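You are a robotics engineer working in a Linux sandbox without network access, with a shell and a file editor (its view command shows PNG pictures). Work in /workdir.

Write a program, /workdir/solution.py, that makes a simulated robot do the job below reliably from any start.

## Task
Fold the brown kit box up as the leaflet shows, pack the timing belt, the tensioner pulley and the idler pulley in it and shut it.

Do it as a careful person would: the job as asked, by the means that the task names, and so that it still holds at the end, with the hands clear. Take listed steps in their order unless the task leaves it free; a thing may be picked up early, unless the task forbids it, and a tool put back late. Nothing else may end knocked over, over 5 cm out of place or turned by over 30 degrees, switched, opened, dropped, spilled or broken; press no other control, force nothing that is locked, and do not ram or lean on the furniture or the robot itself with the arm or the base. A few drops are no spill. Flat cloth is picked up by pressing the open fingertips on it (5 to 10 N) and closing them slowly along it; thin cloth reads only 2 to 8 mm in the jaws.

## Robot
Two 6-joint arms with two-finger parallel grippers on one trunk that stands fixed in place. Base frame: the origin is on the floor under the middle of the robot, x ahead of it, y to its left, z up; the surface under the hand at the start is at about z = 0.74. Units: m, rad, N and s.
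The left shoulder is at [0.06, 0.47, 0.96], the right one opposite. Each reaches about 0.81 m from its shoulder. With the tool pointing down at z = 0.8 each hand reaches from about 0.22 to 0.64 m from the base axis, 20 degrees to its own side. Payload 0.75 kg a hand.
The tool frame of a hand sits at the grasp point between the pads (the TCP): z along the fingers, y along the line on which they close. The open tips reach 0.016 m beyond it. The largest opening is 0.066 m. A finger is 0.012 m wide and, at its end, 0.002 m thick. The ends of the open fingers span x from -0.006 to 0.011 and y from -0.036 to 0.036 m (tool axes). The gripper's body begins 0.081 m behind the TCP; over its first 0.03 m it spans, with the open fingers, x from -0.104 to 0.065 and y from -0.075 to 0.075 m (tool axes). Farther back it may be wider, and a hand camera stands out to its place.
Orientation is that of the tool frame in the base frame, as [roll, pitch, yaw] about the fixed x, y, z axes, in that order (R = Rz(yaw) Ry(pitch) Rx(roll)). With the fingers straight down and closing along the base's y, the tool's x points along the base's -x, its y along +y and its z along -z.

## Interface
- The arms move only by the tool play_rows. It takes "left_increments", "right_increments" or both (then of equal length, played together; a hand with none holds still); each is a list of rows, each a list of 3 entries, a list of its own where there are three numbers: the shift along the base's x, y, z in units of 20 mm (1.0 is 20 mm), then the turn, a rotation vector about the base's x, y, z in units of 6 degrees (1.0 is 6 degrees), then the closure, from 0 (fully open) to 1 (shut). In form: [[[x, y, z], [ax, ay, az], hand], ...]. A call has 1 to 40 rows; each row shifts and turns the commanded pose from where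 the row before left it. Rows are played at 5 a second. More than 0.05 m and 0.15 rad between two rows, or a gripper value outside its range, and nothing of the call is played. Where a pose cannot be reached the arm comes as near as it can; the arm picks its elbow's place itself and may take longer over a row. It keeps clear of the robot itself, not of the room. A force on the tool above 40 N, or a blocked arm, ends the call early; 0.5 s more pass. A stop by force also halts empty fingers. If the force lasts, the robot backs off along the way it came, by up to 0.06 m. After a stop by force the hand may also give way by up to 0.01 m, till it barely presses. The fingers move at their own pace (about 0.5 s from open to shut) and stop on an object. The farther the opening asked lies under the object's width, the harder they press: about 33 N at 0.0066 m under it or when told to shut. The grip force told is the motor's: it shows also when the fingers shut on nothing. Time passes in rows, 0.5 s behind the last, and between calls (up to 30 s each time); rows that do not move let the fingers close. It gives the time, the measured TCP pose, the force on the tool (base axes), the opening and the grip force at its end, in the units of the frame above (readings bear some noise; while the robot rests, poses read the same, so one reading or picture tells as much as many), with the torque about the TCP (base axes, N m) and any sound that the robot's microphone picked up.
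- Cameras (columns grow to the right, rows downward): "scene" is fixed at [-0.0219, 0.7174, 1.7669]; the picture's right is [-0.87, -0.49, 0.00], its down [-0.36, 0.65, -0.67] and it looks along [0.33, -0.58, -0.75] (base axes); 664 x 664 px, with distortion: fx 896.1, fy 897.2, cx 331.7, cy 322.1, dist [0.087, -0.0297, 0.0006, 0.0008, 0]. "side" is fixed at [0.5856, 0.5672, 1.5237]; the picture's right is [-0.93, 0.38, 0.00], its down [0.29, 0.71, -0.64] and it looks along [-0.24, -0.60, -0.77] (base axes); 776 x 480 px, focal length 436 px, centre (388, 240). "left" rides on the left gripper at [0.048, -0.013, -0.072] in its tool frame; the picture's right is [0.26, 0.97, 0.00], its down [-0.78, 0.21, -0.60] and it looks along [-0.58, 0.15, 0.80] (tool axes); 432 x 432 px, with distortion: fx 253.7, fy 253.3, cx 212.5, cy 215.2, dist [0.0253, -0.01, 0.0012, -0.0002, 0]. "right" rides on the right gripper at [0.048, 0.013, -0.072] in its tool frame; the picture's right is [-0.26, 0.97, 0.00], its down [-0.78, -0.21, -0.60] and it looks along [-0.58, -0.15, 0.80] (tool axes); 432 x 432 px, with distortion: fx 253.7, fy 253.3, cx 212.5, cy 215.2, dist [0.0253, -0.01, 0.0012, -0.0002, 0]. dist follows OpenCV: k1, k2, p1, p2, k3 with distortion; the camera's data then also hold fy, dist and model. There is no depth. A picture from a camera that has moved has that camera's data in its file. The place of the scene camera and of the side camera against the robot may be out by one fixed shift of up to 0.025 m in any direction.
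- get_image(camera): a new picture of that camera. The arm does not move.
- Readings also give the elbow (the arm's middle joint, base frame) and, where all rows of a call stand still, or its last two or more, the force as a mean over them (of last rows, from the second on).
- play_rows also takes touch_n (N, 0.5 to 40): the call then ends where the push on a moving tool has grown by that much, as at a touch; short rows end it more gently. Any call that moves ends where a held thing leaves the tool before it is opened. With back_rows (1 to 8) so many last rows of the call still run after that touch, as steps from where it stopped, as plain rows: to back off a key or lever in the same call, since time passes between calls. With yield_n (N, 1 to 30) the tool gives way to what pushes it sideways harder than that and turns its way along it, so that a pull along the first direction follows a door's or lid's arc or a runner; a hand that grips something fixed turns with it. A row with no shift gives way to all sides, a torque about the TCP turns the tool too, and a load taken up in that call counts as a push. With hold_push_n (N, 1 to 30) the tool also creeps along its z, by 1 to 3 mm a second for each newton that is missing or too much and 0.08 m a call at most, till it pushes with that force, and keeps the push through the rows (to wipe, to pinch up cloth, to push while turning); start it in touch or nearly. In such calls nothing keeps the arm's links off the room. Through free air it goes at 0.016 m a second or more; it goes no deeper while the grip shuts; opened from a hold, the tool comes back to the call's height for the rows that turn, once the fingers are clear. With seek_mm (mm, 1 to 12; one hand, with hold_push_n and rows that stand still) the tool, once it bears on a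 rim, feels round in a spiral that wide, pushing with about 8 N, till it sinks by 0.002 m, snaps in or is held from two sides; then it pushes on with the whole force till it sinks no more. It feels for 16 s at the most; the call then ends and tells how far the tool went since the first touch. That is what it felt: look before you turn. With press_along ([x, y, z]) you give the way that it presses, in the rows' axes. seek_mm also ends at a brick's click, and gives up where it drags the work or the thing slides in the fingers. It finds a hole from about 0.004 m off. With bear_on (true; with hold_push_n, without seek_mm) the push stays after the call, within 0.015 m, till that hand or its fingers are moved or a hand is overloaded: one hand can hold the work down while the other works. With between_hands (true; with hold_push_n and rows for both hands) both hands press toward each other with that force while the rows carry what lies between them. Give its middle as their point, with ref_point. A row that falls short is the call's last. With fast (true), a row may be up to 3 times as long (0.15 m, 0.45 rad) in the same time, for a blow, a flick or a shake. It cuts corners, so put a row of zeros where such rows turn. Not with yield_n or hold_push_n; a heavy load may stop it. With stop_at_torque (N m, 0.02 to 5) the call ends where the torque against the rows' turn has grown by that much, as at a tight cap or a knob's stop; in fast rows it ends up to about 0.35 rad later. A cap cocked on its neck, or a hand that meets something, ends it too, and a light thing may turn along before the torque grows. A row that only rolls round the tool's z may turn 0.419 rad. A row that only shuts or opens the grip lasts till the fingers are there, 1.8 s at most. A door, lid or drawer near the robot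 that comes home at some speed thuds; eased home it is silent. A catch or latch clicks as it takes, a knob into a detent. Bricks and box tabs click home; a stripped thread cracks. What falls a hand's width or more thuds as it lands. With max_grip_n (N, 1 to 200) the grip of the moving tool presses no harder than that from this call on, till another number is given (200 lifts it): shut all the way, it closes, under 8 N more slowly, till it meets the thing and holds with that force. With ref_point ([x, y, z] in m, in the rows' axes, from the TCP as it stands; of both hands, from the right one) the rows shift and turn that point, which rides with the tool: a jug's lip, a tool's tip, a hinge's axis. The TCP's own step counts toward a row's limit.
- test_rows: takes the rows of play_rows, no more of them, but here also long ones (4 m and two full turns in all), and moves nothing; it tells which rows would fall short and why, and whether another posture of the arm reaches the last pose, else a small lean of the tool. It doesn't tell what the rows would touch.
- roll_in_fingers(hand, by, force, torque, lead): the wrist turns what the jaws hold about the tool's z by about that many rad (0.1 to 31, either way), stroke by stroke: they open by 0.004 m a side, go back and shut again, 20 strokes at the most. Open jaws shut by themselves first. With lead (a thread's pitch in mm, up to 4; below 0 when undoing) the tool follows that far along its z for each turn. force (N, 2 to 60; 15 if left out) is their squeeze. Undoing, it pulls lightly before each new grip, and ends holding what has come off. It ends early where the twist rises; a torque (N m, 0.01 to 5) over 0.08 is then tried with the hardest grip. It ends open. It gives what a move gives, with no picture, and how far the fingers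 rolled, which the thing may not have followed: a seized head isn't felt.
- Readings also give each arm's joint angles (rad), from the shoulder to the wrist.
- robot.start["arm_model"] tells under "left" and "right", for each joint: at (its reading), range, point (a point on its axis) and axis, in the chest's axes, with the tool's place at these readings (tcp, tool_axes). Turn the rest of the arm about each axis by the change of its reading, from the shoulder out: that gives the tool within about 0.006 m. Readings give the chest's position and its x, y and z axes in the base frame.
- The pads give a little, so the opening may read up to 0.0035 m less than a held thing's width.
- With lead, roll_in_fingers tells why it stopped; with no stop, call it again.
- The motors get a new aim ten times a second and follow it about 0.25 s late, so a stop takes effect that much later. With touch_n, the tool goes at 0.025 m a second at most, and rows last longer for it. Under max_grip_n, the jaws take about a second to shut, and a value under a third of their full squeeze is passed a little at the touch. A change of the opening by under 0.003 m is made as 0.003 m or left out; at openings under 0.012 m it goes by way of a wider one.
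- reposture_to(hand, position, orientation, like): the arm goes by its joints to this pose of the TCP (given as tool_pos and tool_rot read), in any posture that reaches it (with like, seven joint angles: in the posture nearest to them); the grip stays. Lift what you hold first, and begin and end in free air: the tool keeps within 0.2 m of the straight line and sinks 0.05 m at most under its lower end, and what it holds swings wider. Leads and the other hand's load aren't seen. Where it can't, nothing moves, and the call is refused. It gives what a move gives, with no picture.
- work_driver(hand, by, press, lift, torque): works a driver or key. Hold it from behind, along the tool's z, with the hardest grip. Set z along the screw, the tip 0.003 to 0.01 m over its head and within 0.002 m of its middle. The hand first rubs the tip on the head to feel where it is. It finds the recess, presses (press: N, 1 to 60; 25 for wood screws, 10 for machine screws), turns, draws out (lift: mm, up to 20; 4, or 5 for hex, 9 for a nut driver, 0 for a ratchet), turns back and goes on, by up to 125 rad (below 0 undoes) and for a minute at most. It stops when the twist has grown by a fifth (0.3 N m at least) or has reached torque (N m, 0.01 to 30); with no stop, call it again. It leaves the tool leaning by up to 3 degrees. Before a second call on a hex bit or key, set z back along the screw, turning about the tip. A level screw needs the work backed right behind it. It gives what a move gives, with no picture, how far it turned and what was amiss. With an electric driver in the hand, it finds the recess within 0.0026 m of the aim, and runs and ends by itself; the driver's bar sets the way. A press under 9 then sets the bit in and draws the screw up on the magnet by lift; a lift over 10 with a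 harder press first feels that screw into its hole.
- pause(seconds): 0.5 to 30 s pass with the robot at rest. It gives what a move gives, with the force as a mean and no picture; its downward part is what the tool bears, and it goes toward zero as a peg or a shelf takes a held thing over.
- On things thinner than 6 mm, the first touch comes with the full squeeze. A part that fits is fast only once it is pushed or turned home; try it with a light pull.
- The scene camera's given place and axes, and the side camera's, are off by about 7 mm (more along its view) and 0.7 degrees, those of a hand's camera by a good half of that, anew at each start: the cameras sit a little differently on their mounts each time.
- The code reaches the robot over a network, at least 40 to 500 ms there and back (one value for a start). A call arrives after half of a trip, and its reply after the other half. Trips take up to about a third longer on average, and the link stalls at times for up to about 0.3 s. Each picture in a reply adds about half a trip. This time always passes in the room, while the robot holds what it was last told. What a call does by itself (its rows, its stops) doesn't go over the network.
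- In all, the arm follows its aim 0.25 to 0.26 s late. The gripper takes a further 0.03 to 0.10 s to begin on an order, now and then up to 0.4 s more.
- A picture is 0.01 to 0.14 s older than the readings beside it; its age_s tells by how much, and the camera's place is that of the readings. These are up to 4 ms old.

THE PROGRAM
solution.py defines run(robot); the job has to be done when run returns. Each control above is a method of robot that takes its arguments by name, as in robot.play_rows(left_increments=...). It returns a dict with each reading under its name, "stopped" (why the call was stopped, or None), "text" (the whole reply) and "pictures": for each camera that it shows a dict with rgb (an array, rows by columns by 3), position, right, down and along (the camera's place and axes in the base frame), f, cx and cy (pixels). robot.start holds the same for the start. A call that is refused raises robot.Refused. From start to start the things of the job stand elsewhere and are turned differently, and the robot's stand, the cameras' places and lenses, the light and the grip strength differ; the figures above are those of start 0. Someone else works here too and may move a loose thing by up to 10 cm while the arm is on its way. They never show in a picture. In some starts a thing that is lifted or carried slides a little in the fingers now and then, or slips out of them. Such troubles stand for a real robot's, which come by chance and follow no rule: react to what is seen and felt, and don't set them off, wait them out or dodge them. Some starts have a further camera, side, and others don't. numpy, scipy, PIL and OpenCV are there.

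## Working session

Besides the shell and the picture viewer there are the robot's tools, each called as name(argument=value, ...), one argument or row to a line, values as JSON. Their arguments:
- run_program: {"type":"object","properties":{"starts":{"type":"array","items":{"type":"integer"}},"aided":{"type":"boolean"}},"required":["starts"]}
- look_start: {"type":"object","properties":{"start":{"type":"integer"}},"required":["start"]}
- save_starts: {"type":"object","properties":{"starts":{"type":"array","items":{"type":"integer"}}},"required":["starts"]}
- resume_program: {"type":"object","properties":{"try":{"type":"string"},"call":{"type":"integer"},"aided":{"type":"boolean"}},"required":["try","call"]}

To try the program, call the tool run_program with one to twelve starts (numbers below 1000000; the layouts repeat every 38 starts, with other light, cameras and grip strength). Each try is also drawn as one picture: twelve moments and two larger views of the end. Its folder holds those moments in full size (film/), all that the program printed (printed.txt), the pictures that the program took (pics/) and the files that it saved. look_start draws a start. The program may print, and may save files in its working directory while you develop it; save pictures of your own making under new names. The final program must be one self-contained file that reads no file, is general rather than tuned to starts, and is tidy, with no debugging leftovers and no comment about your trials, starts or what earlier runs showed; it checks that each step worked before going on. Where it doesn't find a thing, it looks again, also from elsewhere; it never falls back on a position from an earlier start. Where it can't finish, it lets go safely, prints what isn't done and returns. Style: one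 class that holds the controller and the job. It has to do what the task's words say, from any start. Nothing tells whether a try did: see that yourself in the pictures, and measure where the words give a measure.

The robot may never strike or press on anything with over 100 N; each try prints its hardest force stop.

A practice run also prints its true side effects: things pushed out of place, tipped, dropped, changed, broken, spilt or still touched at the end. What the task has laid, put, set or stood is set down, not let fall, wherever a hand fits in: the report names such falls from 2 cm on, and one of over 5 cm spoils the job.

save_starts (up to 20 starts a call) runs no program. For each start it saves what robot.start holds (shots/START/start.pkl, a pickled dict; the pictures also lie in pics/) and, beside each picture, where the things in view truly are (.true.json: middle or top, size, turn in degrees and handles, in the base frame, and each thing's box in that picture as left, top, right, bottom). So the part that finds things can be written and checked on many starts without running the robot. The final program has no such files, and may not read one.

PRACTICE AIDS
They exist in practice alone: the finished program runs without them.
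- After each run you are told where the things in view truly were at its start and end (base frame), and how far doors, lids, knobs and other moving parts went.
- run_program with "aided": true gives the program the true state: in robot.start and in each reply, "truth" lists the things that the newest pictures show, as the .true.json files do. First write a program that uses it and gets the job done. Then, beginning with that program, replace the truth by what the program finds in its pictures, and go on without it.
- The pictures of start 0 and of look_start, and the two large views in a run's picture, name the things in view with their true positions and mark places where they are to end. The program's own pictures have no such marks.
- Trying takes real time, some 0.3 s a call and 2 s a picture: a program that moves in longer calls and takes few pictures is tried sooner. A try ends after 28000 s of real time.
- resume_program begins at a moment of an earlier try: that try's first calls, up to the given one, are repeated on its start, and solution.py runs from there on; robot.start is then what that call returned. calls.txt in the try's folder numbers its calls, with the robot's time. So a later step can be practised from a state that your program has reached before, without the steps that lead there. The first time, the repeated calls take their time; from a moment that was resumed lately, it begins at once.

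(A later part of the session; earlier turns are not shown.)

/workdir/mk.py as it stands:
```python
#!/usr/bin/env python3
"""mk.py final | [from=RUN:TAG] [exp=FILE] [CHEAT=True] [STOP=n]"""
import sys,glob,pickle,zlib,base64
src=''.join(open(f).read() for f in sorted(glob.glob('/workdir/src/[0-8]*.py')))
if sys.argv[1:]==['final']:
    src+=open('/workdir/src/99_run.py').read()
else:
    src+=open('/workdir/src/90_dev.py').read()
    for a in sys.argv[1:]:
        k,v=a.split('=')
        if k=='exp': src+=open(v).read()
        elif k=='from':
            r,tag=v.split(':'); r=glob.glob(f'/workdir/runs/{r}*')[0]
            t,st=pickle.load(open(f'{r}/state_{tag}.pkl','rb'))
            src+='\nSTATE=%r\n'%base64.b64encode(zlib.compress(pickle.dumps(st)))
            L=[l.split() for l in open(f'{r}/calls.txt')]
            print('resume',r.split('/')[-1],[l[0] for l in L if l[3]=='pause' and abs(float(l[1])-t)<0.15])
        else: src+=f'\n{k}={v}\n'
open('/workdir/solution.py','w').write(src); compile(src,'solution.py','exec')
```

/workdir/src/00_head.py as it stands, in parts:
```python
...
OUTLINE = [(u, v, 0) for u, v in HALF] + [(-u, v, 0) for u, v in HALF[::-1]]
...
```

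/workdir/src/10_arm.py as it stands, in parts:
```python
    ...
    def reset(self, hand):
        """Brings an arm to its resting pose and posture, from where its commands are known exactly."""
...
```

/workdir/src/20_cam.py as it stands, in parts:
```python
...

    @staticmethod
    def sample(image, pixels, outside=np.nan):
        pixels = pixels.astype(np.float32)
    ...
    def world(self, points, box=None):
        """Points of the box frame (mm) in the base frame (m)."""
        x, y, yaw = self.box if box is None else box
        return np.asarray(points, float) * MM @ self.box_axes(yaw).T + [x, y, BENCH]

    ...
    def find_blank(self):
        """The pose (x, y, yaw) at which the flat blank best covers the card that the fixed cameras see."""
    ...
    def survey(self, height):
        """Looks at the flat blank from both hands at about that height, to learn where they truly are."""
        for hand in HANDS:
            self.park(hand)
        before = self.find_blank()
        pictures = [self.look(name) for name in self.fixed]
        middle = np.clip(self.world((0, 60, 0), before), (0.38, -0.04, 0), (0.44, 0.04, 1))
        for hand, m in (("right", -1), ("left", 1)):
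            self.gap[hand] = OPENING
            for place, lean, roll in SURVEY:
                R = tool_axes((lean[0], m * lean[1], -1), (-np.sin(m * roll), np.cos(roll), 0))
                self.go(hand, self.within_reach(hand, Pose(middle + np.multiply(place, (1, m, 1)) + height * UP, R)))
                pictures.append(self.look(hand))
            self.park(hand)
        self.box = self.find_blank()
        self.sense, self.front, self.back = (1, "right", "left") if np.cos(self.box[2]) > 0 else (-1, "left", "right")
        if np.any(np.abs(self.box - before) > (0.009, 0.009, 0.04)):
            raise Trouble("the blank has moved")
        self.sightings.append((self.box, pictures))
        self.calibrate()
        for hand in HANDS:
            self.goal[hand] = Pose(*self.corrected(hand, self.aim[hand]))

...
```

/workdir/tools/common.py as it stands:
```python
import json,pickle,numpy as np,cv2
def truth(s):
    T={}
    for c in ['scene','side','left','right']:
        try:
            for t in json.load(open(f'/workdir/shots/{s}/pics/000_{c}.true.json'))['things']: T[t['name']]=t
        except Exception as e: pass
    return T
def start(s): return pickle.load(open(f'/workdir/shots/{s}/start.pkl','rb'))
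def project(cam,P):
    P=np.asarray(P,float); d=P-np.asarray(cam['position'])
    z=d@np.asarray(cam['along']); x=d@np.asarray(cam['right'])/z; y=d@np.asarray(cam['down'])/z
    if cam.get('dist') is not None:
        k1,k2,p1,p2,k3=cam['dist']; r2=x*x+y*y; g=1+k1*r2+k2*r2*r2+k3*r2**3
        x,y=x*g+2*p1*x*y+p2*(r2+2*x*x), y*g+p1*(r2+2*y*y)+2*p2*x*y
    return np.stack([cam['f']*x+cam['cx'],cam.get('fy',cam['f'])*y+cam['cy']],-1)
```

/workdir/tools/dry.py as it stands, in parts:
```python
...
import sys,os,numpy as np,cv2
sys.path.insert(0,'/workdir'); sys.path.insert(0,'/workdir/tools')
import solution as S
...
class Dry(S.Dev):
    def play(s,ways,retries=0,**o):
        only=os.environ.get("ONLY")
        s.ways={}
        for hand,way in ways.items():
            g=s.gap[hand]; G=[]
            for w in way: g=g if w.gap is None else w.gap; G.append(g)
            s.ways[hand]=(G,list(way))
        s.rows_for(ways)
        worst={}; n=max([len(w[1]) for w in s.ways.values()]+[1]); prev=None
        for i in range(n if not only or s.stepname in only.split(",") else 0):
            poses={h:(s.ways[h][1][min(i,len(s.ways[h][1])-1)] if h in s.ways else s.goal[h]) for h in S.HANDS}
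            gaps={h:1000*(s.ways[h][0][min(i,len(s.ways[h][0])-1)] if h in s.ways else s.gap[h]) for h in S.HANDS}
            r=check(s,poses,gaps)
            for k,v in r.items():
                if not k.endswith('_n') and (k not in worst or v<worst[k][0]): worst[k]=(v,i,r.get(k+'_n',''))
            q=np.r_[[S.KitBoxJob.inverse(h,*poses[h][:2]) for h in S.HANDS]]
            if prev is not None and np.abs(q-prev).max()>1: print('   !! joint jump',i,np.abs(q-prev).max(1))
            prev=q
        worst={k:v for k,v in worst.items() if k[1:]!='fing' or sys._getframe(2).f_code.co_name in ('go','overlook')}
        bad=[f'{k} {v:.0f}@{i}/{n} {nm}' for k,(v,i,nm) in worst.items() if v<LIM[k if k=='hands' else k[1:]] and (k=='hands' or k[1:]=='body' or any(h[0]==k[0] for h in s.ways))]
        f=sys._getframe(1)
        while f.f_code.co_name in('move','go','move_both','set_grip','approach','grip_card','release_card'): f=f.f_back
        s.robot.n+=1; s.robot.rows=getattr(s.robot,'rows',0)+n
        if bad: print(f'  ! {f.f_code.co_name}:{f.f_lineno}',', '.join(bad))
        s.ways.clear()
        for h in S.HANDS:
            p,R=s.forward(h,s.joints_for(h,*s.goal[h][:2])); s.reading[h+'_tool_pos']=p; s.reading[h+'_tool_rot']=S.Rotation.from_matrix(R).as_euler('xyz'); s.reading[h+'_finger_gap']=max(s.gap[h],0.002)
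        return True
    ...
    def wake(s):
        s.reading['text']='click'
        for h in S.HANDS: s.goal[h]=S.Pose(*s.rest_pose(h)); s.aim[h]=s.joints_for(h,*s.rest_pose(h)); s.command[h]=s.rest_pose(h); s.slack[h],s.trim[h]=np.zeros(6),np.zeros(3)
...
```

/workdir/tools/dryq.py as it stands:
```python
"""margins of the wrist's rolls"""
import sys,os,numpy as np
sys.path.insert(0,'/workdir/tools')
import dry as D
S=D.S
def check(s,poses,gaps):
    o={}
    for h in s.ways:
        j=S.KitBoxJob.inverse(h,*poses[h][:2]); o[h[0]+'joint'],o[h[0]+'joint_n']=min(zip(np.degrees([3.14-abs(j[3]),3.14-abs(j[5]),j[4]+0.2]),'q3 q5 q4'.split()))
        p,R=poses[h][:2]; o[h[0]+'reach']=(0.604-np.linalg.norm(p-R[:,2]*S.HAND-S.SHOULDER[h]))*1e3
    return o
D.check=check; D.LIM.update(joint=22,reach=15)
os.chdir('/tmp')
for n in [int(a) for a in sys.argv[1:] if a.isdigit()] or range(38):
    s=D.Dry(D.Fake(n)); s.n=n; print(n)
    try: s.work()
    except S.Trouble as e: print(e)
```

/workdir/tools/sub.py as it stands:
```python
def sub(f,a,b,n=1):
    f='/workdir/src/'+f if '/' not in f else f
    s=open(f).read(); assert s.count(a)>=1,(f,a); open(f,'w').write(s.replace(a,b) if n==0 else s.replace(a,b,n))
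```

```bash
cd /workdir && cat > /tmp/e.py <<'E'
import sys; sys.path.insert(0,'/workdir/tools')
from sub import sub
sub('20_cam.py','''        before = self.find_blank()
        pictures''','''        before = self.locate_blank()
        pictures''')
sub('20_cam.py','''        self.box = self.find_blank()
        self.sense, self.front, self.back = (1, "right", "left") if np.cos(self.box[2]) > 0 else (-1, "left", "right")
        if np.any(np.abs(self.box - before) > (0.009, 0.009, 0.04)):
''','''        if np.abs(self.world(OUTLINE, self.locate_blank()) - self.world(OUTLINE, before)).max() > 0.018:
''')
sub('20_cam.py','''    @staticmethod
    def rim_points''','''    def locate_blank(self):
        """Finds the flat blank, and gives its front to the hand on whose side that lies."""
        self.box = self.find_blank()
        self.sense, self.front, self.back = (1, "right", "left") if np.cos(self.box[2]) > 0 else (-1, "left", "right")
        return self.box

    @staticmethod
    def rim_points''')
E
python3 /tmp/e.py && ./mk.py && sed -n 80,140p tools/dry.py
```

```text
        while f.f_code.co_name in('move','go','move_both','set_grip','approach','grip_card','release_card'): f=f.f_back
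        s.robot.n+=1; s.robot.rows=getattr(s.robot,'rows',0)+n
        if bad: print(f'  ! {f.f_code.co_name}:{f.f_lineno}',', '.join(bad))
        s.ways.clear()
        for h in S.HANDS:
            p,R=s.forward(h,s.joints_for(h,*s.goal[h][:2])); s.reading[h+'_tool_pos']=p; s.reading[h+'_tool_rot']=S.Rotation.from_matrix(R).as_euler('xyz'); s.reading[h+'_finger_gap']=max(s.gap[h],0.002)
        return True
    def look(s,name): return None
    def wake(s):
        s.reading['text']='click'
        for h in S.HANDS: s.goal[h]=S.Pose(*s.rest_pose(h)); s.aim[h]=s.joints_for(h,*s.rest_pose(h)); s.command[h]=s.rest_pose(h); s.slack[h],s.trim[h]=np.zeros(6),np.zeros(3)
    def find_blank(s):
        if s.box is not None: return s.box
        T=truth(s.n); b=T['brown kit box']
        s.places={n:(*T[n]['centre'][:2],np.radians(T[n]['yaw'])*(n==S.BELT)) for n in S.PARTS}
        return np.array([*b['centre'][:2],np.radians(b['yaw'])])
    def calibrate(s): s.sightings=[]
    def learn(s,*a): pass
    def match_part(s,name,*a): return 1,s.places[name]
    def check_hold(s,n): pass
    def opening(s,h): return max(s.gap[h],0.006)
    def transfer(s,name,place,goal,closing,*a):
        super().transfer(name,place,goal,closing,*a); s.places[name]=(*goal[:2],np.arctan2(closing[1],closing[0])+np.pi/2)
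        if '-v' in sys.argv: print('  moved',name,np.array(place[:2])*1e3,goal[:2]*1e3)
    def fit_box(s,pictures,watch,former):
        for k in (-1,1):
            if s.stepname=='sweep_side' and 'EAR' in os.environ and ('side',k) in watch: s.folds['front ear',k]=s.folds['back ear',k]=float(os.environ['EAR'])
    def mark(s,tag): pass
    def log(s,*a):
        if '-v' in sys.argv: print(*a)
if __name__=='__main__':
    os.chdir('/tmp')
    for n in [int(a) for a in sys.argv[1:] if a.isdigit()] or [1]:
        s=Dry(Fake(n)); s.n=n; s.dry=True
        try: s.work()
        except S.Trouble as e: print(e)
        print(n,'calls',s.robot.n,'rows',s.robot.rows)
```

```bash
cd /workdir && python3 - <<'E'
import sys; sys.path.insert(0,'/workdir/tools')
from sub import sub
sub('/workdir/tools/dry.py','''    def wake(s):
        s.reading['text']='click'
        for h in S.HANDS: s.goal''','''    def reset(s,h):
        s.reading['text']='click'
        s.goal''')
sub('/workdir/tools/dry.py',"if s.stepname=='sweep_side'","if s.stepname.startswith('sweep_side')")
sub('/workdir/tools/dry.py','s.stepname in only.split(",")','s.stepname.split("[")[0] in only.split(",")')
E
EAR=-45 timeout 500 python3 tools/dryq.py 1 0
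```

```text
1
  ! turn_ear:921 rjoint 21@45/46 q5
  ! turn_ear:922 rjoint 21@2/3 q5
  ! turn_ear:923 rjoint 21@0/7 q5
  ! turn_ear:924 rjoint 16@0/47 q5
  ! sweep_ear:941 lreach 13@15/18 
  ! raise_back:1070 lreach 14@12/13 
The box is folded, packed and shut.
0
  ! turn_ear:921 ljoint 21@45/46 q5
  ! turn_ear:922 ljoint 21@2/3 q5
  ! turn_ear:923 ljoint 21@0/7 q5
  ! turn_ear:924 ljoint 16@0/47 q5
  ! sweep_ear:941 rreach 13@15/18 
  ! raise_back:1070 rreach 14@12/13 
The box is folded, packed and shut.
```

run_program(
  starts=[0,16],
  aided=true,
)

```text
start 0: the program ran to its end; ended at 815 s after 394 calls; force stops 0; side effects: none; picture: runs/059_start0/film.png
truly, at the start (base frame, m): brown kit box middle [0.476, 0.014, 0.741], turned -170.0 degrees; timing belt middle [0.411, 0.346, 0.751], turned -13.0 degrees; brown kit box inside top [0.476, 0.013, 0.743], turned -170.0 degrees; tensioner pulley middle [0.405, -0.452, 0.751], turned 7.0 degrees; idler pulley middle [0.509, -0.429, 0.751], turned -142.0 degrees; brown kit box lid flap middle [0.536, -0.313, 0.741], turned to 0.0 degrees (shut 90.0, open 0.0); brown kit box right front ear middle [0.336, 0.108, 0.741], turned to -0.0 degrees (shut 90.0, open 0.0); brown kit box right lid wing middle [0.409, -0.231, 0.741], turned to 0.0 degrees (shut 90.0, open 0.0); brown kit box right side middle [0.357, -0.008, 0.741], turned to 0.0 degrees (shut 90.0, open 0.0); brown kit box lid middle [0.517, -0.208, 0.741], turned to 0.0 degrees (shut 90.0, open 0.0); brown kit box front wall middle [0.455, 0.128, 0.741], turned to -0.0 degrees (shut 90.0, open 0.0); brown kit box wall top middle [0.45, 0.155, 0.741], turned to -0.0 degrees (shut 90.0, open 0.0); brown kit box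 inner wall middle [0.445, 0.182, 0.741], turned to 0.0 degrees (shut 90.0, open 0.0); brown kit box left lid wing middle [0.627, -0.191, 0.741], turned to 0.0 degrees (shut 90.0, open 0.0); brown kit box right back ear middle [0.379, -0.121, 0.741], turned to 0.0 degrees (shut 90.0, open 0.0); brown kit box back wall middle [0.497, -0.1, 0.741], turned to -0.0 degrees (shut 90.0, open 0.0)
truly, at the end (base frame, m): brown kit box middle [0.332, 0.429, 0.753], turned 179.0 degrees; timing belt middle [0.479, 0.38, 0.751], turned -11.0 degrees; brown kit box inside top [0.332, 0.427, 0.754], turned 179.0 degrees; tensioner pulley middle [0.405, -0.452, 0.751], turned 7.0 degrees; idler pulley middle [0.509, -0.429, 0.751], turned -142.0 degrees; brown kit box inner wall middle [0.328, 0.557, 0.805], turned to 39.4 degrees (shut 90.0, open 0.0); brown kit box left front ear middle [0.4, 0.52, 0.788], turned to 81.3 degrees (shut 90.0, open 0.0); brown kit box left side middle [0.427, 0.427, 0.789], turned to 83.9 degrees (shut 90.0, open 0.0); brown kit box wall top middle [0.331, 0.564, 0.78], turned to 41.0 degrees (shut 90.0, open 0.0); brown kit box front wall middle [0.333, 0.542, 0.765], turned to 29.5 degrees (shut 90.0, open 0.0); brown kit box right front ear middle [0.263, 0.522, 0.769], turned to 82.5 degrees (shut 90.0, open 0.0); brown kit box right side middle [0.233, 0.431, 0.765], turned to 88.5 degrees (shut 90.0, open 0.0); brown kit box left back ear middle [0.398, 0.339, 0.788], turned to 89.1 degrees (shut 90.0, open 0.0); brown kit box right back ear middle [0.257, 0.34, 0.768], turned to 85.5 degrees (shut 90.0, open 0.0); brown kit box back wall middle [0.328, 0.318, 0.767], turned to 37.2 degrees (shut 90.0, open 0.0); brown kit box lid middle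 [0.317, 0.236, 0.84], turned to 5.8 degrees (shut 90.0, open 0.0)
truly, parts that move: brown kit box lid flap turns from 90 (shut) to 0 (open) degrees: 0 at the start, 0 to 0 on the way, 0 at the end; brown kit box right front ear turns from 90 (shut) to 0 (open) degrees: -0 at the start, -77.9 to 139.5 on the way, 82.5 at the end; brown kit box right lid wing turns from 90 (shut) to 0 (open) degrees: 0 at the start, 0 to 1.1 on the way, 0.6 at the end; brown kit box right side turns from 90 (shut) to 0 (open) degrees: 0 at the start, 0 to 160.6 on the way, 88.5 at the end; brown kit box lid turns from 90 (shut) to 0 (open) degrees: 0 at the start, -1.1 to 20.6 on the way, 5.8 at the end; brown kit box front wall turns from 90 (shut) to 0 (open) degrees: -0 at the start, -0 to 90.6 on the way, 29.5 at the end; brown kit box wall top turns from 90 (shut) to 0 (open) degrees: -0 at the start, -0 to 98.4 on the way, 41 at the end; brown kit box inner wall turns from 90 (shut) to 0 (open) degrees: 0 at the start, 0 to 110 on the way, 39.4 at the end
Trouble on the way to clear the bench: the timing belt is no longer where it was.
Trouble on the way to fold the near wing: the jaws missed the front wall.
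Trouble on the way to fold the near wing: a pose is out of reach.
Trouble on the way to fold the near wing: the jaws missed the front wall.
Gave up: could not fold the near wing. Not done: folding the back wall, wings and flap; packing the parts; shutting the lid.
steps 19

start 16: the program ran to its end; ended at 1518 s after 610 calls; force stops 0; side effects: none; picture: runs/059_start16/film.png
truly, at the start (base frame, m): brown kit box middle [0.386, -0.24, 0.741], turned -2.0 degrees; timing belt middle [0.342, 0.301, 0.751], turned -8.0 degrees; brown kit box inside top [0.386, -0.238, 0.743], turned -2.0 degrees; tensioner pulley middle [0.61, -0.498, 0.751], turned -176.0 degrees; idler pulley middle [0.335, -0.484, 0.751], turned 49.0 degrees; brown kit box left lid wing middle [0.285, -0.006, 0.741], turned to 0.0 degrees (shut 90.0, open 0.0); brown kit box left back ear middle [0.27, -0.12, 0.741], turned to 0.0 degrees (shut 90.0, open 0.0); brown kit box lid middle [0.395, -0.014, 0.741], turned to 0.0 degrees (shut 90.0, open 0.0); brown kit box inner wall middle [0.378, -0.41, 0.741], turned to 0.0 degrees (shut 90.0, open 0.0); brown kit box wall top middle [0.38, -0.383, 0.741], turned to -0.0 degrees (shut 90.0, open 0.0); brown kit box back wall middle [0.39, -0.124, 0.741], turned to -0.0 degrees (shut 90.0, open 0.0); brown kit box front wall middle [0.381, -0.356, 0.741], turned to -0.0 degrees (shut 90.0, open 0.0); brown kit box lid flap middle [0.399, 0.092, 0.741], turned to 0.0 degrees (shut 90.0, open 0.0); brown kit box right front ear middle [0.501, -0.362, 0.741], turned to -0.0 degrees (shut 90.0, open 0.0); brown kit box left front ear middle [0.26, -0.352, 0.741], turned to -0.0 degrees (shut 90.0, open 0.0); brown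 kit box left side middle [0.265, -0.235, 0.741], turned to 0.0 degrees (shut 90.0, open 0.0)
truly, at the end (base frame, m): brown kit box middle [0.442, -0.033, 0.741], turned -5.0 degrees; timing belt middle [0.44, 0.001, 0.754], turned -7.0 degrees; brown kit box inside top [0.442, -0.031, 0.743], turned -5.0 degrees; tensioner pulley middle [0.394, -0.061, 0.754], turned -88.0 degrees; idler pulley middle [0.473, -0.076, 0.754], turned 137.0 degrees; glaze bottle middle [0.305, 0.71, 0.795], turned -90.0 degrees; compound bottle middle [0.375, 0.705, 0.79], turned -90.0 degrees; polish bottle middle [0.445, 0.715, 0.795], turned -90.0 degrees; sealant bottle middle [0.515, 0.715, 0.79], turned -90.0 degrees; wax bottle middle [0.585, 0.715, 0.785], turned -90.0 degrees; brown kit box wall top middle [0.434, -0.121, 0.789], turned to 93.5 degrees (shut 90.0, open 0.0); brown kit box front wall middle [0.433, -0.125, 0.766], turned to 89.4 degrees (shut 90.0, open 0.0); brown kit box inner wall middle [0.434, -0.118, 0.765], turned to 85.6 degrees (shut 90.0, open 0.0); brown kit box left lid wing middle [0.358, 0.059, 0.863], turned to 91.6 degrees (shut 90.0, open 0.0); brown kit box lid middle [0.451, 0.069, 0.864], turned to 50.5 degrees (shut 90.0, open 0.0)
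truly, parts that move: brown kit box left lid wing turns from 90 (shut) to 0 (open) degrees: 0 at the start, -0.4 to 160.5 on the way, 91.6 at the end; brown kit box left back ear turns from 90 (shut) to 0 (open) degrees: 0 at the start, -77.4 to 148.4 on the way, 88.3 at the end; brown kit box lid turns from 90 (shut) to 0 (open) degrees: 0 at the start, -1.1 to 83.1 on the way, 50.5 at the end; brown kit box inner wall turns from 90 (shut) to 0 (open) degrees: 0 at the start, 0 to 109.4 on the way, 85.6 at the end; brown kit box wall top turns from 90 (shut) to 0 (open) degrees: -0 at the start, -0 to 98.3 on the way, 93.5 at the end; brown kit box back wall turns from 90 (shut) to 0 (open) degrees: -0 at the start, -0.8 to 90.5 on the way, 51.8 at the end; brown kit box front wall turns from 90 (shut) to 0 (open) degrees: -0 at the start, -0 to 90.6 on the way, 89.4 at the end; brown kit box lid flap turns from 90 (shut) to 0 (open) degrees: 0 at the start, 0 to 114.9 on the way, 67.7 at the end
Gave up: could not shut the lid. Not done: shutting the lid.
steps 29
```

```bash
cd /workdir; grep -v '^      \.' runs/059_start0/log.txt | cut -c1-190
```

```text
1 survey 0.19 t=4
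survey [ 471.2   12.5 -169.5] [-4.8 -1.5  0. ]
   left [ -1.6   0.4   0.5  -5.3   5.3  -2.1  16.6  -2.6   2.5 -54.1  24.1 -21.2   1.2   0.9  -0.3]
   right [ -5.6  -2.8   2.6  -4.1  -2.6  -3.1  12.3  -6.    6.9 -34.2  11.  -27.6  -1.1  -1.1  -1.6]
   seen [0 1 0]  [ 0 -1
2 clear_bench  t=71
      match timing belt left 0.83 [411.5 343.5 -14. ] [ 5.3 -1. ]
      match tensioner pulley right 0.88 [ 399.5 -453.     0. ] [-0.7  0.5]
      match idler pulley right 0.92 [ 501.5 -430.5    0. ] [-2.7 -0. ]
      match timing belt left 0.99 [405.5 345.  -14. ] [-0.7  0.5]
      match timing belt left 0.61 [444.5 372.   -8. ] [-17.7  -0.5]
   TROUBLE the timing belt is no longer where it was ['clear_bench:1288', 'set_aside:1280', 'transfer:1221']
   seen [0 0 0]  [ 0 -1
      match timing belt left 0.95 [473.  379.5 -10. ] [-1.2  1. ]
      match tensioner pulley right 0.88 [ 399.5 -453.     0. ] [-0.7  0.5]
      match idler pulley right 0.93 [ 501.5 -430.5    0. ] [-2.7 -0. ]
   seen [0 0 0]  [ 0 -1
3 slide_blank  t=115
   seen [ 6 13 -3]  [ 0 -1
   seen [ 1  5 -1]  [-1  0
4 survey 0.1 t=154
survey [ 424.1   76.4 -178.6] [-2.9 -0.6  0. ]
   left [ -1.8   0.6   1.6  -4.5   5.1  -1.7  18.3  -1.4   0.8 -53.   23.3 -20.3   1.2   1.5   0.4]
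   right [ -5.3  -2.9   2.7  -4.5  -3.5  -3.5  11.7  -0.   -2.1 -35.1  13.3 -27.7  -1.1  -1.7  -2.1]
   seen [0 0 0]  [0 0
5 pick_up_ear[-1]  t=236
   seen [ 2 -1  0] feN21 [ 0 -1
6 lift_side[-1]  t=264
   seen [1 0 0] sN26 feN30 [ 0 -1
7 sweep_side[-1]  t=294
   seen [2 0 0] sN97 feN-42 beN-44 [ 0 -1
8 pick_up_ear[1]  t=331
   seen [1 1 0] feF22 [0 0
9 lift_side[1]  t=353
   seen [0 0 0] sF24 feF27 [ 0 -1
10 sweep_side[1]  t=381
   seen [-6 -3 -3] sF83 feF-4 beF2 [-1 -1
11 turn_ear[1]  t=429
   seen [-2  2  0] feF78 [-1 -1
12 turn_ear[-1]  t=467
   seen [ 0 -1  0] sN84 feN77 [0 0
13 sweep_ear[1]  t=514
   seen [-1  2  0] sF76 beF89 [-1  0
14 sweep_ear[-1]  t=545
   seen [0 1 0] sN90 beN86 [0 0
15 lift_front[]  t=568
   seen [8 3 0] fw20 feN84 [-1  0
16 roll_front  t=601
   seen [0 1 0] fw90 wt62(70) iw98(108) sF88 feF88 [ 0 -1
17 lock_front  t=642
   seen [0 0 0] wt62(70) iw98(107) [0 0
18 raise_back[]  t=662
   seen [ -3 -24   0] fw90(52) wt62(53) iw98(63) bw52(38) lid-9(7) [-1 -5
19 turn_wing[-1]  t=716
   TROUBLE the jaws missed the front wall ['attempt:1337', 'turn_wing:1080', 'carry_box:1025']
   seen [-298 -187  -95] bw114(38) lid-94(6) wN48(1) feF88(81) [168 117
   >> left hand out of reach, approached as far as the arm can: row 7 (row 7: the arm would meet the robot's body; short by 0.
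   TROUBLE a pose is out of reach ['attempt:1337', 'turn_wing:1080', 'carry_box:1025']
   >> left hand out of reach, approached as far as the arm can: row 1 (row 1: the arm would meet the robot's body; short by 0.
   seen [126 119  82] fw90(30) iw98(39) bw101(37) lid-65(6) wN-22(1) [  4 -42
   TROUBLE the jaws missed the front wall ['attempt:1337', 'turn_wing:1080', 'carry_box:1025']
   seen [ 10 -30   2] fw90(30) wt62(41) iw98(39) bw61(37) lid-20(6) beN94 wN-20(1) feF88(81) [ -6 -11
   TROUBLE could not fold the near wing ['fold_lid:1380', 'fold:1340', 'achieve:1474']
```

```bash
cd /workdir && grep -v '^      \.' runs/059_start16/log.txt | cut -c1-190
```

```text
1 survey 0.19 t=5
survey [ 382.3 -242.1   -2.6] [-3.7 -2.1 -0. ]
   left [ -5.    0.7  -0.4   3.5 -12.7   0.5 -10.3   0.8   6.8  28.3  -4.7   2.    0.2  -2.2   0.3]
   right [  0.5   5.1  -0.2   3.8  -2.1   4.7  14.   15.5  -4.7 -69.2  22.9  49.3  -0.1   2.3   3.7]
   seen [ 0 -1  0]  [0 1
2 clear_bench  t=100
      match timing belt left 0.30 [507.5 679.5  76. ] [169.2 380.6]
      match timing belt scene 0.88 [339.5 300.   -8. ] [1.2 1.1]
      match tensioner pulley right 0.90 [ 603.5 -501.     0. ] [-2.8 -0.9]
      match idler pulley right 0.50 [ 330.5 -487.5    0. ] [-0.8 -1.4]
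      match idler pulley scene 0.84 [ 330.5 -486.     0. ] [-0.8  0.1]
      match timing belt left 0.96 [339.5 300.   -8. ] [1.2 1.1]
      match timing belt left 0.97 [339.5 298.5  -8. ] [ 1.2 -0.4]
   seen [0 0 0]  [0 1
3 slide_blank  t=146
   seen [ -3 -26   2]  [-1  0
   seen [ 1 -7  1]  [-1 -1
4 survey 0.1 t=193
survey [421.9 -86.9   1.2] [-4.1 -1.9 -0. ]
   left [ -5.    1.2  -0.4   5.4 -12.5   0.8 -10.6  -6.3  13.4  30.2  -6.4   3.5   0.   -2.3  -0.8]
   right [  0.1   4.2  -0.6   1.4  -0.4   3.5  12.9   9.5   0.6 -67.   21.2  49.6   0.    2.5   3. ]
   seen [0 0 0]  [0 0
5 pick_up_ear[-1]  t=290
   seen [ 1 -2  0] feN23 [-1  1
6 lift_side[-1]  t=322
   seen [1 0 0] sN24 feN28 [-1  0
7 sweep_side[-1]  t=354
   seen [2 0 0] sN98 feN-44 beN-44 [0 1
8 pick_up_ear[1]  t=396
   seen [1 0 0] feF20 [-1  1
9 lift_side[1]  t=421
   seen [0 0 0] sF24 feF26 [-1  1
10 sweep_side[1]  t=453
   seen [-5 -3 -2] sF85 feF-2 beF-3 [-2  1
11 turn_ear[1]  t=504
   seen [-2  3  1] feF78 [-1  0
12 turn_ear[-1]  t=548
   seen [-2  0  0] sN84 feN80 [-1  0
13 sweep_ear[1]  t=599
   seen [0 3 0] sF77 beF90 [-2  0
14 sweep_ear[-1]  t=634
   seen [0 0 0] sN90 beN86 [-2 -1
15 lift_front[]  t=660
   seen [7 3 0] fw20 feN82 [-1  1
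16 roll_front  t=699
   >> stopped in row 3 (right hand): the held thing left the tool; the commanded pose is now the measured one
   >> heard: click, click
   seen [0 1 0] fw90 wt90(81) iw101 feN84(90) sF90 feF98(90) [-2  1
17 lock_front  t=746
   seen [0 0 0] wt90(81) feN84(90) feF98(90) [-2  1
18 raise_back[]  t=751
   seen [-4 -1  1] wt90(82) bw41 lid6 feN84(90) feF98(90) [-2  0
19 turn_wing[-1]  t=812
   seen [ 1 -1  0] wt90(82) feN84(90) wN82 [-2  1
20 turn_wing[1]  t=866
   seen [-1  2  0] wt90(82) feN84(90) wF82 [-2  0
21 pinch_wing[1]  t=920
   >> stopped in row 18 (left hand): the held thing left the tool; the commanded pose is now the measured one
   >> stopped in row 5 (left hand): the held thing left the tool; the commanded pose is now the measured one
   seen [-7 -1  2] wt90(82) lid9 wN79 wF85 [-2  0
   seen [-3  0  2] wt90(83) beN82(87) wF90 [-2  1
23 pinch_wing[-1]  t=1029
   seen [ 1  1 -1] wt90(83) iw101(96) feN84(90) wN96 [-1  0
25 bend_flap[]  t=1093
   seen [-2  0  0] wt90(83) iw101(96) lid4 flap65 feN84(90) [-1 -1
26 pack timing belt t=1145
      match timing belt left 0.68 [404.  403.5   0. ] [5.1 1.4]
      match timing belt scene 0.45 [404.  412.5  12. ] [ 5.1 10.4]
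      match timing belt side 0.37 [518.  679.5 -76. ] [119.1 277.4]
      match timing belt left 0.00 [ 221.  -139.5   86. ] [-177.9 -541.6]
      match timing belt scene 0.00 [431. 381. -90.] [ 32.1 -21.1]
      match timing belt side 0.37 [518.  679.5 -76. ] [119.1 277.4]
      match timing belt left 0.81 [399.5 400.5   0. ] [ 0.6 -1.6]
      match timing belt left 0.95 [399.5 402.    0. ] [ 0.6 -0.1]
      match timing belt left 0.96 [399.5 402.    0. ] [ 0.6 -0.1]
      match timing belt left 0.96 [398.   46.9  -2. ] [2.1 0.8]
   seen [0 0 0] wt90(83) iw101(96) [-1 -1
27 pack tensioner pulley t=1209
      match tensioner pulley right 0.88 [ 602. -501.    0.] [-3.9 -1.1]
      match tensioner pulley right 0.92 [ 602.  -502.5    0. ] [-3.9 -2.6]
      match tensioner pulley right 0.93 [ 600.5 -501.     0. ] [-5.4 -1.1]
      match tensioner pulley right 0.84 [358.  -14.5   0. ] [2.1 0.4]
   seen [0 0 0] wt90(83) iw101(96) [-2 -1
28 pack idler pulley t=1254
      match idler pulley right 0.48 [ 330.5 -486.     0. ] [-0.4 -0.1]
      match idler pulley scene 0.84 [ 329.  -484.5    0. ] [-1.9  1.4]
      match idler pulley right 0.95 [ 329.  -487.5    0. ] [-1.9 -1.6]
      match idler pulley right 0.91 [ 329. -486.    0.] [-1.9 -0.1]
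      match idler pulley right 0.91 [436.5 -23.    0. ] [ 1.6 -1.2]
   seen [0 0 0] wt90(83) iw101(96) [-2 -1
29 shut_lid  t=1298
   seen [ 0 -5 -1] wt90(95) iw101(84) bw33(48) lid66(47) flap43(64) beN94(88) beF92 wF90 [-2  0
   seen [22 14 -2] iw101(85) bw48 lid50 flap66 beN94(88) [-2  0
   seen [ 22 -51  -1] iw101(86) bw50 lid53 flap66 [-1  0
   TROUBLE could not shut the lid ['shut:1392', 'achieve:1474', 'achieve:1330']
```

```bash
cd /workdir && awk '/^16 roll/,/^19 turn/' runs/059_start0/log.txt | cut -c1-200; echo; awk '/^16 roll/,/^18 rai/' runs/059_start16/log.txt | cut -c1-200; awk '/^14 roll/,/^15 rai/' runs/057_start1/log.txt | cut -c1-200
```

```text
16 roll_front  t=601
      .pin:765 B[16.5 51.7 16.5] e[ 1.4 -3.2  2.4] F[-1  2  2] g0.0 | box [-1  0] 0 fw19 sN90 feN82 beN87 sF75 feF81 beF90
      .pin:766 B[13.  54.3  4.9] e[-2.  -0.6 -0.1] F[ 2 -1 24] g0.0 | box [-1  0] 0 fw19 sN90 feN82 beN87 sF75 feF81 beF90
      .roll_front:985 F[  -0.3 -211.1   13.1] e[-0.2 -1.   0.1] F[-4  0  2] g0.0 | box [-1  0] 0 fw19 sN90 feN82 beN87 sF75 feF81 beF90
      .roll_front:986 F[   1.8 -119.6   73.2] e[1.8 0.9 0.7] F[-4 -5  2] g46.0 | box [-1  0] 0 fw80 wt7 iw6 sN87 feN89 beN87 sF75 feF86 beF90
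      .roll_front:987 F[  1.6 -72.9  23. ] e[ 1.5 -0.2  2. ] F[-4 -4  8] g42.3 | box [-1  0] 0 fw91 wt98 iw23 sN90 feN91 beN87 sF91 feF93 beF90
      .roll_front:988 F[  2.2 -77.8  14.3] e[2.  0.4 2.9] F[-4 -4  6] g30.2 | box [-1  0] 0 fw90 wt98 iw50 sN90 feN90 beN87 sF91 feF91 beF90
      .roll_front:989 F[  3.4 -77.6   7.5] e[3.3 0.5 3.5] F[-4 -6  6] g30.5 | box [0 0] 0 fw90 wt98 iw55 sN90 feN90 beN87 sF91 feF90 beF90
      .roll_front:990 F[  3.7 -87.9   6.4] e[3.6 0.4 2.4] F[ 5  4 -1] g8.3 | box [0 1] 0 fw90 wt70 iw110 sN90 feN90 beN87 sF88 feF90 beF90
      .roll_front:993 F[  3.6 -87.9   6.3] e[ 3.5  0.4 -0.1] F[5 5 9] g8.3 | box [0 1] 0 fw90 wt70 iw110 sN90 feN90 beN87 sF88 feF90 beF90
      .roll_front:993 F[  3.5 -87.9   6.3] e[3.4 0.3 0. ] F[ 9  8 13] g8.3 | box [0 1] 0 fw90 wt70 iw110 sN90 feN90 beN87 sF88 feF90 beF90
      .roll_front:993 F[  3.5 -87.9   6.2] e[ 3.4  0.4 -0.1] F[10  9 15] g8.3 | box [0 1] 0 fw90 wt70 iw110 sN90 feN90 beN87 sF88 feF90 beF90
      .roll_front:994 F[  2.  -89.6   6.8] e[ 2.  -1.3  0.6] F[ 3  2 -2] g24.3 | box [0 0] 0 fw90 wt70 iw108 sN90 feN90 beN87 sF88 feF90 beF90
   seen [0 1 0] fw90 wt62(70) iw98(108) sF88 feF88 [ 0 -1
17 lock_front  t=642
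      .lock_front:1002 F[ -0.7 -87.1  60.6] e[-0.7  0.8  0.6] F[2 0 1] g0.0 | box [ 0 -1] 0 fw90 wt70 iw108 sN90 feN90 beN87 sF88 feF90 beF90
      .lock_front:1003 F[ -0.9 -88.3  82.9] e[-0.9 -0.3 -2.1] F[ 0 -1 -3] g0.0 | box [0 0] 0 fw90 wt70 iw108 sN90 feN90 beN87 sF88 feF90 beF90
      .lock_front:1002 F[-44.9 -88.5  60.8] e[ 0.  -0.5  0.8] F[1 1 1] g0.0 | box [0 0] 0 fw90 wt70 iw108 sN90 feN90 beN87 sF88 feF90 beF90
      .lock_front:1003 F[-44.8 -87.5  83.5] e[ 0.2  0.6 -1.5] F[ 0 -1 -3] g0.0 | box [0 0] 0 fw90 wt70 iw108 sN90 feN90 beN87 sF88 feF90 beF90
      .lock_front:1002 F[ 46.3 -89.3  58.8] e[ 1.2 -1.3 -1.2] F[2 2 3] g0.0 | box [0 0] 0 fw90 wt70 iw107 sN90 feN90 beN87 sF88 feF90 beF90
      .lock_front:1003 F[ 44.1 -86.7  83.5] e[-1.   1.2 -1.5] F[ 0  0 -3] g0.0 | box [0 0] 0 fw90 wt70 iw107 sN90 feN90 beN87 sF88 feF90 beF90
   seen [0 0 0] wt62(70) iw98(107) [0 0
18 raise_back[]  t=662
      .raise_back:1052 B[-286.8  288.   257.5] e[-1.4  0.4 -2.9] F[ 1 -4  0] g66.0 | box [-3  3] 0 fw90 wt70 iw107 sN90 feN90 beN86 sF88 feF90 beF90
      .take_rim:1014 F[ -0.4 -87.4  62.8] e[-0.5  0.9  2.8] F[1 1 2] g39.8 | box [-3  3] 0 fw90 wt70 iw107 sN90 feN90 beN86 sF88 feF90 beF90
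      .take_rim:1015 F[ -0.5 -88.1  18.5] e[-0.6  0.3 -1.5] F[0 0 2] g39.8 | box [-3  3] 0 fw90 wt70 iw107 sN90 feN90 beN86 sF88 feF90 beF90
      .take_rim:1016 F[ -0.9 -88.5  18.1] e[-0.9 -0.1 -1.9] F[-2 -1  4] g8.3 | box [-3  0] -1 fw90 wt71 iw110 sN90 feN90 beN86 sF88 feF90 beF90
      .raise_back:1057 F[  -1.  -102.6   16.3] e[-1.1 -1.9 -2.8] F[-7 -2  3] g8.3 | box [ -3 -20] -1 fw90 wt70 iw110 sN90 feN90 beN86 sF88 feF90 beF90
      .raise_back:1059 B[-137.8  239.4  224.6] e[ 0.7  1.5 -0.5] F[0 4 1] g66.0 | box [ -3 -18] -0 fw90 wt70 iw110 bw52 sN90 feN90 sF88 feF90 beF90
      .raise_back:1061 B[-120.5  212.5  207.8] e[ 0.5  0.1 -0.7] F[0 4 1] g66.0 | box [ -3 -18] -0 fw90 wt70 iw110 bw52 sN90 feN90 sF88 feF90 beF90
      .raise_back:1062 B[-119.1  211.8  207.6] e[ 1.8 -0.7 -1. ] F[-1  2  0] g1.8 | box [ -3 -18] -0 fw90 wt70 iw110 bw53 sN90 feN90 sF88 feF90 beF90
      .raise_back:1068 F[ -0.6 -91.7  18. ] e[-0.7 -3.4 -2. ] F[-4 -4  7] g8.3 B[-119.8  201.5  146.9] e[ 1.2  0.8 -1.1] F[0 5 0] g1.8 | box [-4 -3] -0 fw90 wt72 iw108 bw37 lid20 sN90 feN90 beN86 sF88
      .raise_back:1070 B[-121.1   40.3  177.3] e[-0.1  0.1  0.5] F[ 1 11  0] g1.8 | box [-4 -2] -0 fw90 wt72 iw108 bw90 lid20 sN90 feN90 sF88 feF90
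      .raise_back:1072 B[-120.8  213.1  138.9] e[ 0.2 -0.8 -0.4] F[ 1 -5 -3] g1.8 | box [-4 -2] -0 fw90 wt72 iw108 bw43 lid7 sN90 feN90 sF88 feF90 beF90
      .raise_back:1073 B[-157.5  252.3  185. ] e[-1.5 -0.5 -0.8] F[ 0 -4 -2] g20.3 | box [-4 -2] -0 fw90 wt72 iw108 sN90 feN90 beN87 sF88 feF90 beF90
      .leave_rim:1021 F[ -1.  -86.8  18.8] e[-1.   1.6 -1.2] F[-8 -4  0] g24.5 | box [-3 -5] -0 fw88 wt68 iw88 sN90 feN90 beN87 sF88 feF89 beF90
   seen [ -3 -24   0] fw90(52) wt62(53) iw98(63) bw52(38) lid-9(7) [-1 -5
19 turn_wing[-1]  t=716

16 roll_front  t=699
      .pin:765 B[14.2 54.3 14. ] e[-0.8 -0.7  0. ] F[-5  6  2] g0.0 | box [-1  1] -0 fw19 sN90 feN83 beN88 sF76 feF77 beF90
      .pin:766 B[14.  53.9  5.6] e[-0.8 -1.   0.6] F[-5  5 22] g0.0 | box [-1  1] -0 fw19 sN90 feN83 beN88 sF76 feF77 beF90
      .roll_front:985 F[   0.6 -210.    15.6] e[0.7 0.  2.6] F[-4 -1  2] g0.0 | box [-1  1] -0 fw19 sN90 feN83 beN88 sF76 feF77 beF90
      .roll_front:986 F[   2.3 -120.4   74.6] e[2.2 0.1 2.1] F[-5 -3  3] g46.6 | box [-1  1] -0 fw80 wt7 iw6 sN88 feN89 beN88 sF76 feF87 beF90
      .roll_front:987 F[  1.1 -72.1  23.9] e[1.  0.7 3. ] F[-2 -2  6] g43.2 | box [-1  1] -0 fw91 wt98 iw21 sN90 feN92 beN87 sF90 feF93 beF90
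   >> stopped in row 3 (right hand): the held thing left the tool; the commanded pose is now the measured one
      .roll_front:988 F[  2.2 -78.4  12.3] e[ 2.1 -0.2  0.9] F[-4 -3  5] g28.6 | box [-1  1] -0 fw90 wt98 iw54 sN90 feN90 beN87 sF90 feF90 beF90
      .roll_front:989 F[  1.8 -78.4   4.1] e[ 1.9 -0.3  0.1] F[-4 -2  5] g28.3 | box [-1  1] -0 fw90 wt98 iw58 sN90 feN90 beN87 sF90 feF90 beF90
      .roll_front:990 F[  1.6 -87.4   4. ] e[ 1.5  0.8 -0. ] F[ 3  4 -2] g8.4 | box [-1  1] -0 fw90 wt71 iw109 sN90 feN90 beN87 sF90 feF90 beF90
      .roll_front:993 F[  1.5 -87.4   3.6] e[ 1.4  0.8 -0.4] F[ 4  5 10] g8.4 | box [-1  1] -0 fw90 wt71 iw109 sN90 feN90 beN87 sF90 feF90 beF90
      .roll_front:993 F[  1.3 -87.4   3.2] e[ 1.2  0.8 -0.4] F[ 2  4 17] g8.4 | box [-1  1] -0 fw90 wt73 iw107 sN90 feN90 beN87 sF90 feF90 beF90
   >> heard: click, click
      .roll_front:993 F[  1.4 -87.4   2.3] e[ 1.3  0.9 -0.9] F[ 3  4 26] g8.4 | box [-1  1] -0 fw90 wt81 iw100 sN90 feN90 beN87 sF90 feF90 beF90
      .roll_front:994 F[  2.5 -90.1   2.4] e[ 2.5 -1.8  0.2] F[-4 -2  9] g24.0 | box [-1  1] -0 fw90 wt81 iw98 sN90 feN90 beN87 sF90 feF90 beF90
   seen [0 1 0] fw90 wt90(81) iw101 feN84(90) sF90 feF98(90) [-2  1
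17 lock_front  t=746
   seen [0 0 0] wt90(81) feN84(90) feF98(90) [-2  1
18 raise_back[]  t=751
14 roll_front  t=552
      .pin:682 B[14.3 53.9 13.5] e[-0.7 -1.1 -0.6] F[-4  5  3] g0.0 | box [0 0] 0 fw18 sN90 feN82 beN88 sF75 feF80 beF90
      .pin:683 B[13.7 54.3  5.3] e[-1.2 -0.7  0.3] F[-5  4 20] g0.0 | box [0 0] 0 fw18 sN90 feN82 beN88 sF75 feF80 beF90
      .roll_front:898 F[   0.3 -211.5   12.8] e[ 0.1 -1.2  0.1] F[-3  0  2] g0.0 | box [0 0] 0 fw18 sN90 feN82 beN88 sF75 feF80 beF90
      .roll_front:899 F[   1.9 -120.7   75. ] e[1.7 0.1 2.7] F[-4 -5  2] g46.4 | box [0 0] 0 fw79 wt8 iw6 sN87 feN88 beN88 sF75 feF86 beF90
   >> stopped in row 15 (right hand): the held thing left the tool; the commanded pose is now the measured one
      .roll_front:900 F[  2.8 -73.7  22.6] e[ 2.7 -1.   1.6] F[ 1 -2  9] g42.6 | box [0 0] 0 fw91 wt98 iw23 sN91 feN92 beN88 sF90 feF92 beF90
   >> stopped in row 3 (right hand): the held thing left the tool; the commanded pose is now the measured one
      .roll_front:901 F[  2.1 -79.3  13.4] e[ 2. -1.  2.] F[-2 -5  7] g28.4 | box [1 0] 0 fw90 wt98 iw53 sN91 feN90 beN88 sF90 feF90 beF90
      .roll_front:902 F[  3.  -79.8   6.2] e[ 3.1 -1.8  2.2] F[-2 -5  7] g28.1 | box [1 0] 0 fw90 wt98 iw58 sN91 feN90 beN88 sF90 feF90 beF90
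      .roll_front:903 F[  2.8 -88.8   5.5] e[ 2.7 -0.6  1.5] F[3 3 0] g8.4 | box [1 0] 0 fw90 wt71 iw109 sN91 feN90 beN88 sF88 feF90 beF90
      .roll_front:906 F[  2.8 -88.8   5.3] e[ 2.7 -0.6 -0.2] F[3 2 8] g8.4 | box [1 0] 0 fw90 wt71 iw109 sN91 feN90 beN88 sF88 feF90 beF90
      .roll_front:906 F[  2.7 -88.9   5.1] e[ 2.6 -0.7 -0.1] F[ 9  6 14] g8.4 | box [0 0] 0 fw90 wt71 iw109 sN91 feN90 beN88 sF88 feF90 beF90
      .roll_front:906 F[  2.7 -88.9   4.9] e[ 2.6 -0.7 -0.2] F[ 5  5 18] g8.4 | box [0 0] 0 fw90 wt72 iw108 sN91 feN90 beN88 sF88 feF90 beF90
      .roll_front:906 F[  2.7 -89.    4.5] e[ 2.6 -0.8 -0.4] F[10  7 24] g8.4 | box [0 0] 0 fw90 wt75 iw106 sN91 feN90 beN88 sF88 feF90 beF90
      .roll_front:909 F[  0.6 -90.9   2.4] e[ 0.6 -2.6 -2.1] F[-1 -2  3] g24.4 | box [0 0] 0 fw90 wt76 iw102 sN91 feN90 beN88 sF89 feF90 beF90
   true | box [0 0] 0 fw90 wt77 iw102 sN91 feN90 beN88 sF89 feF90 beF90
15 raise_back  t=596
```

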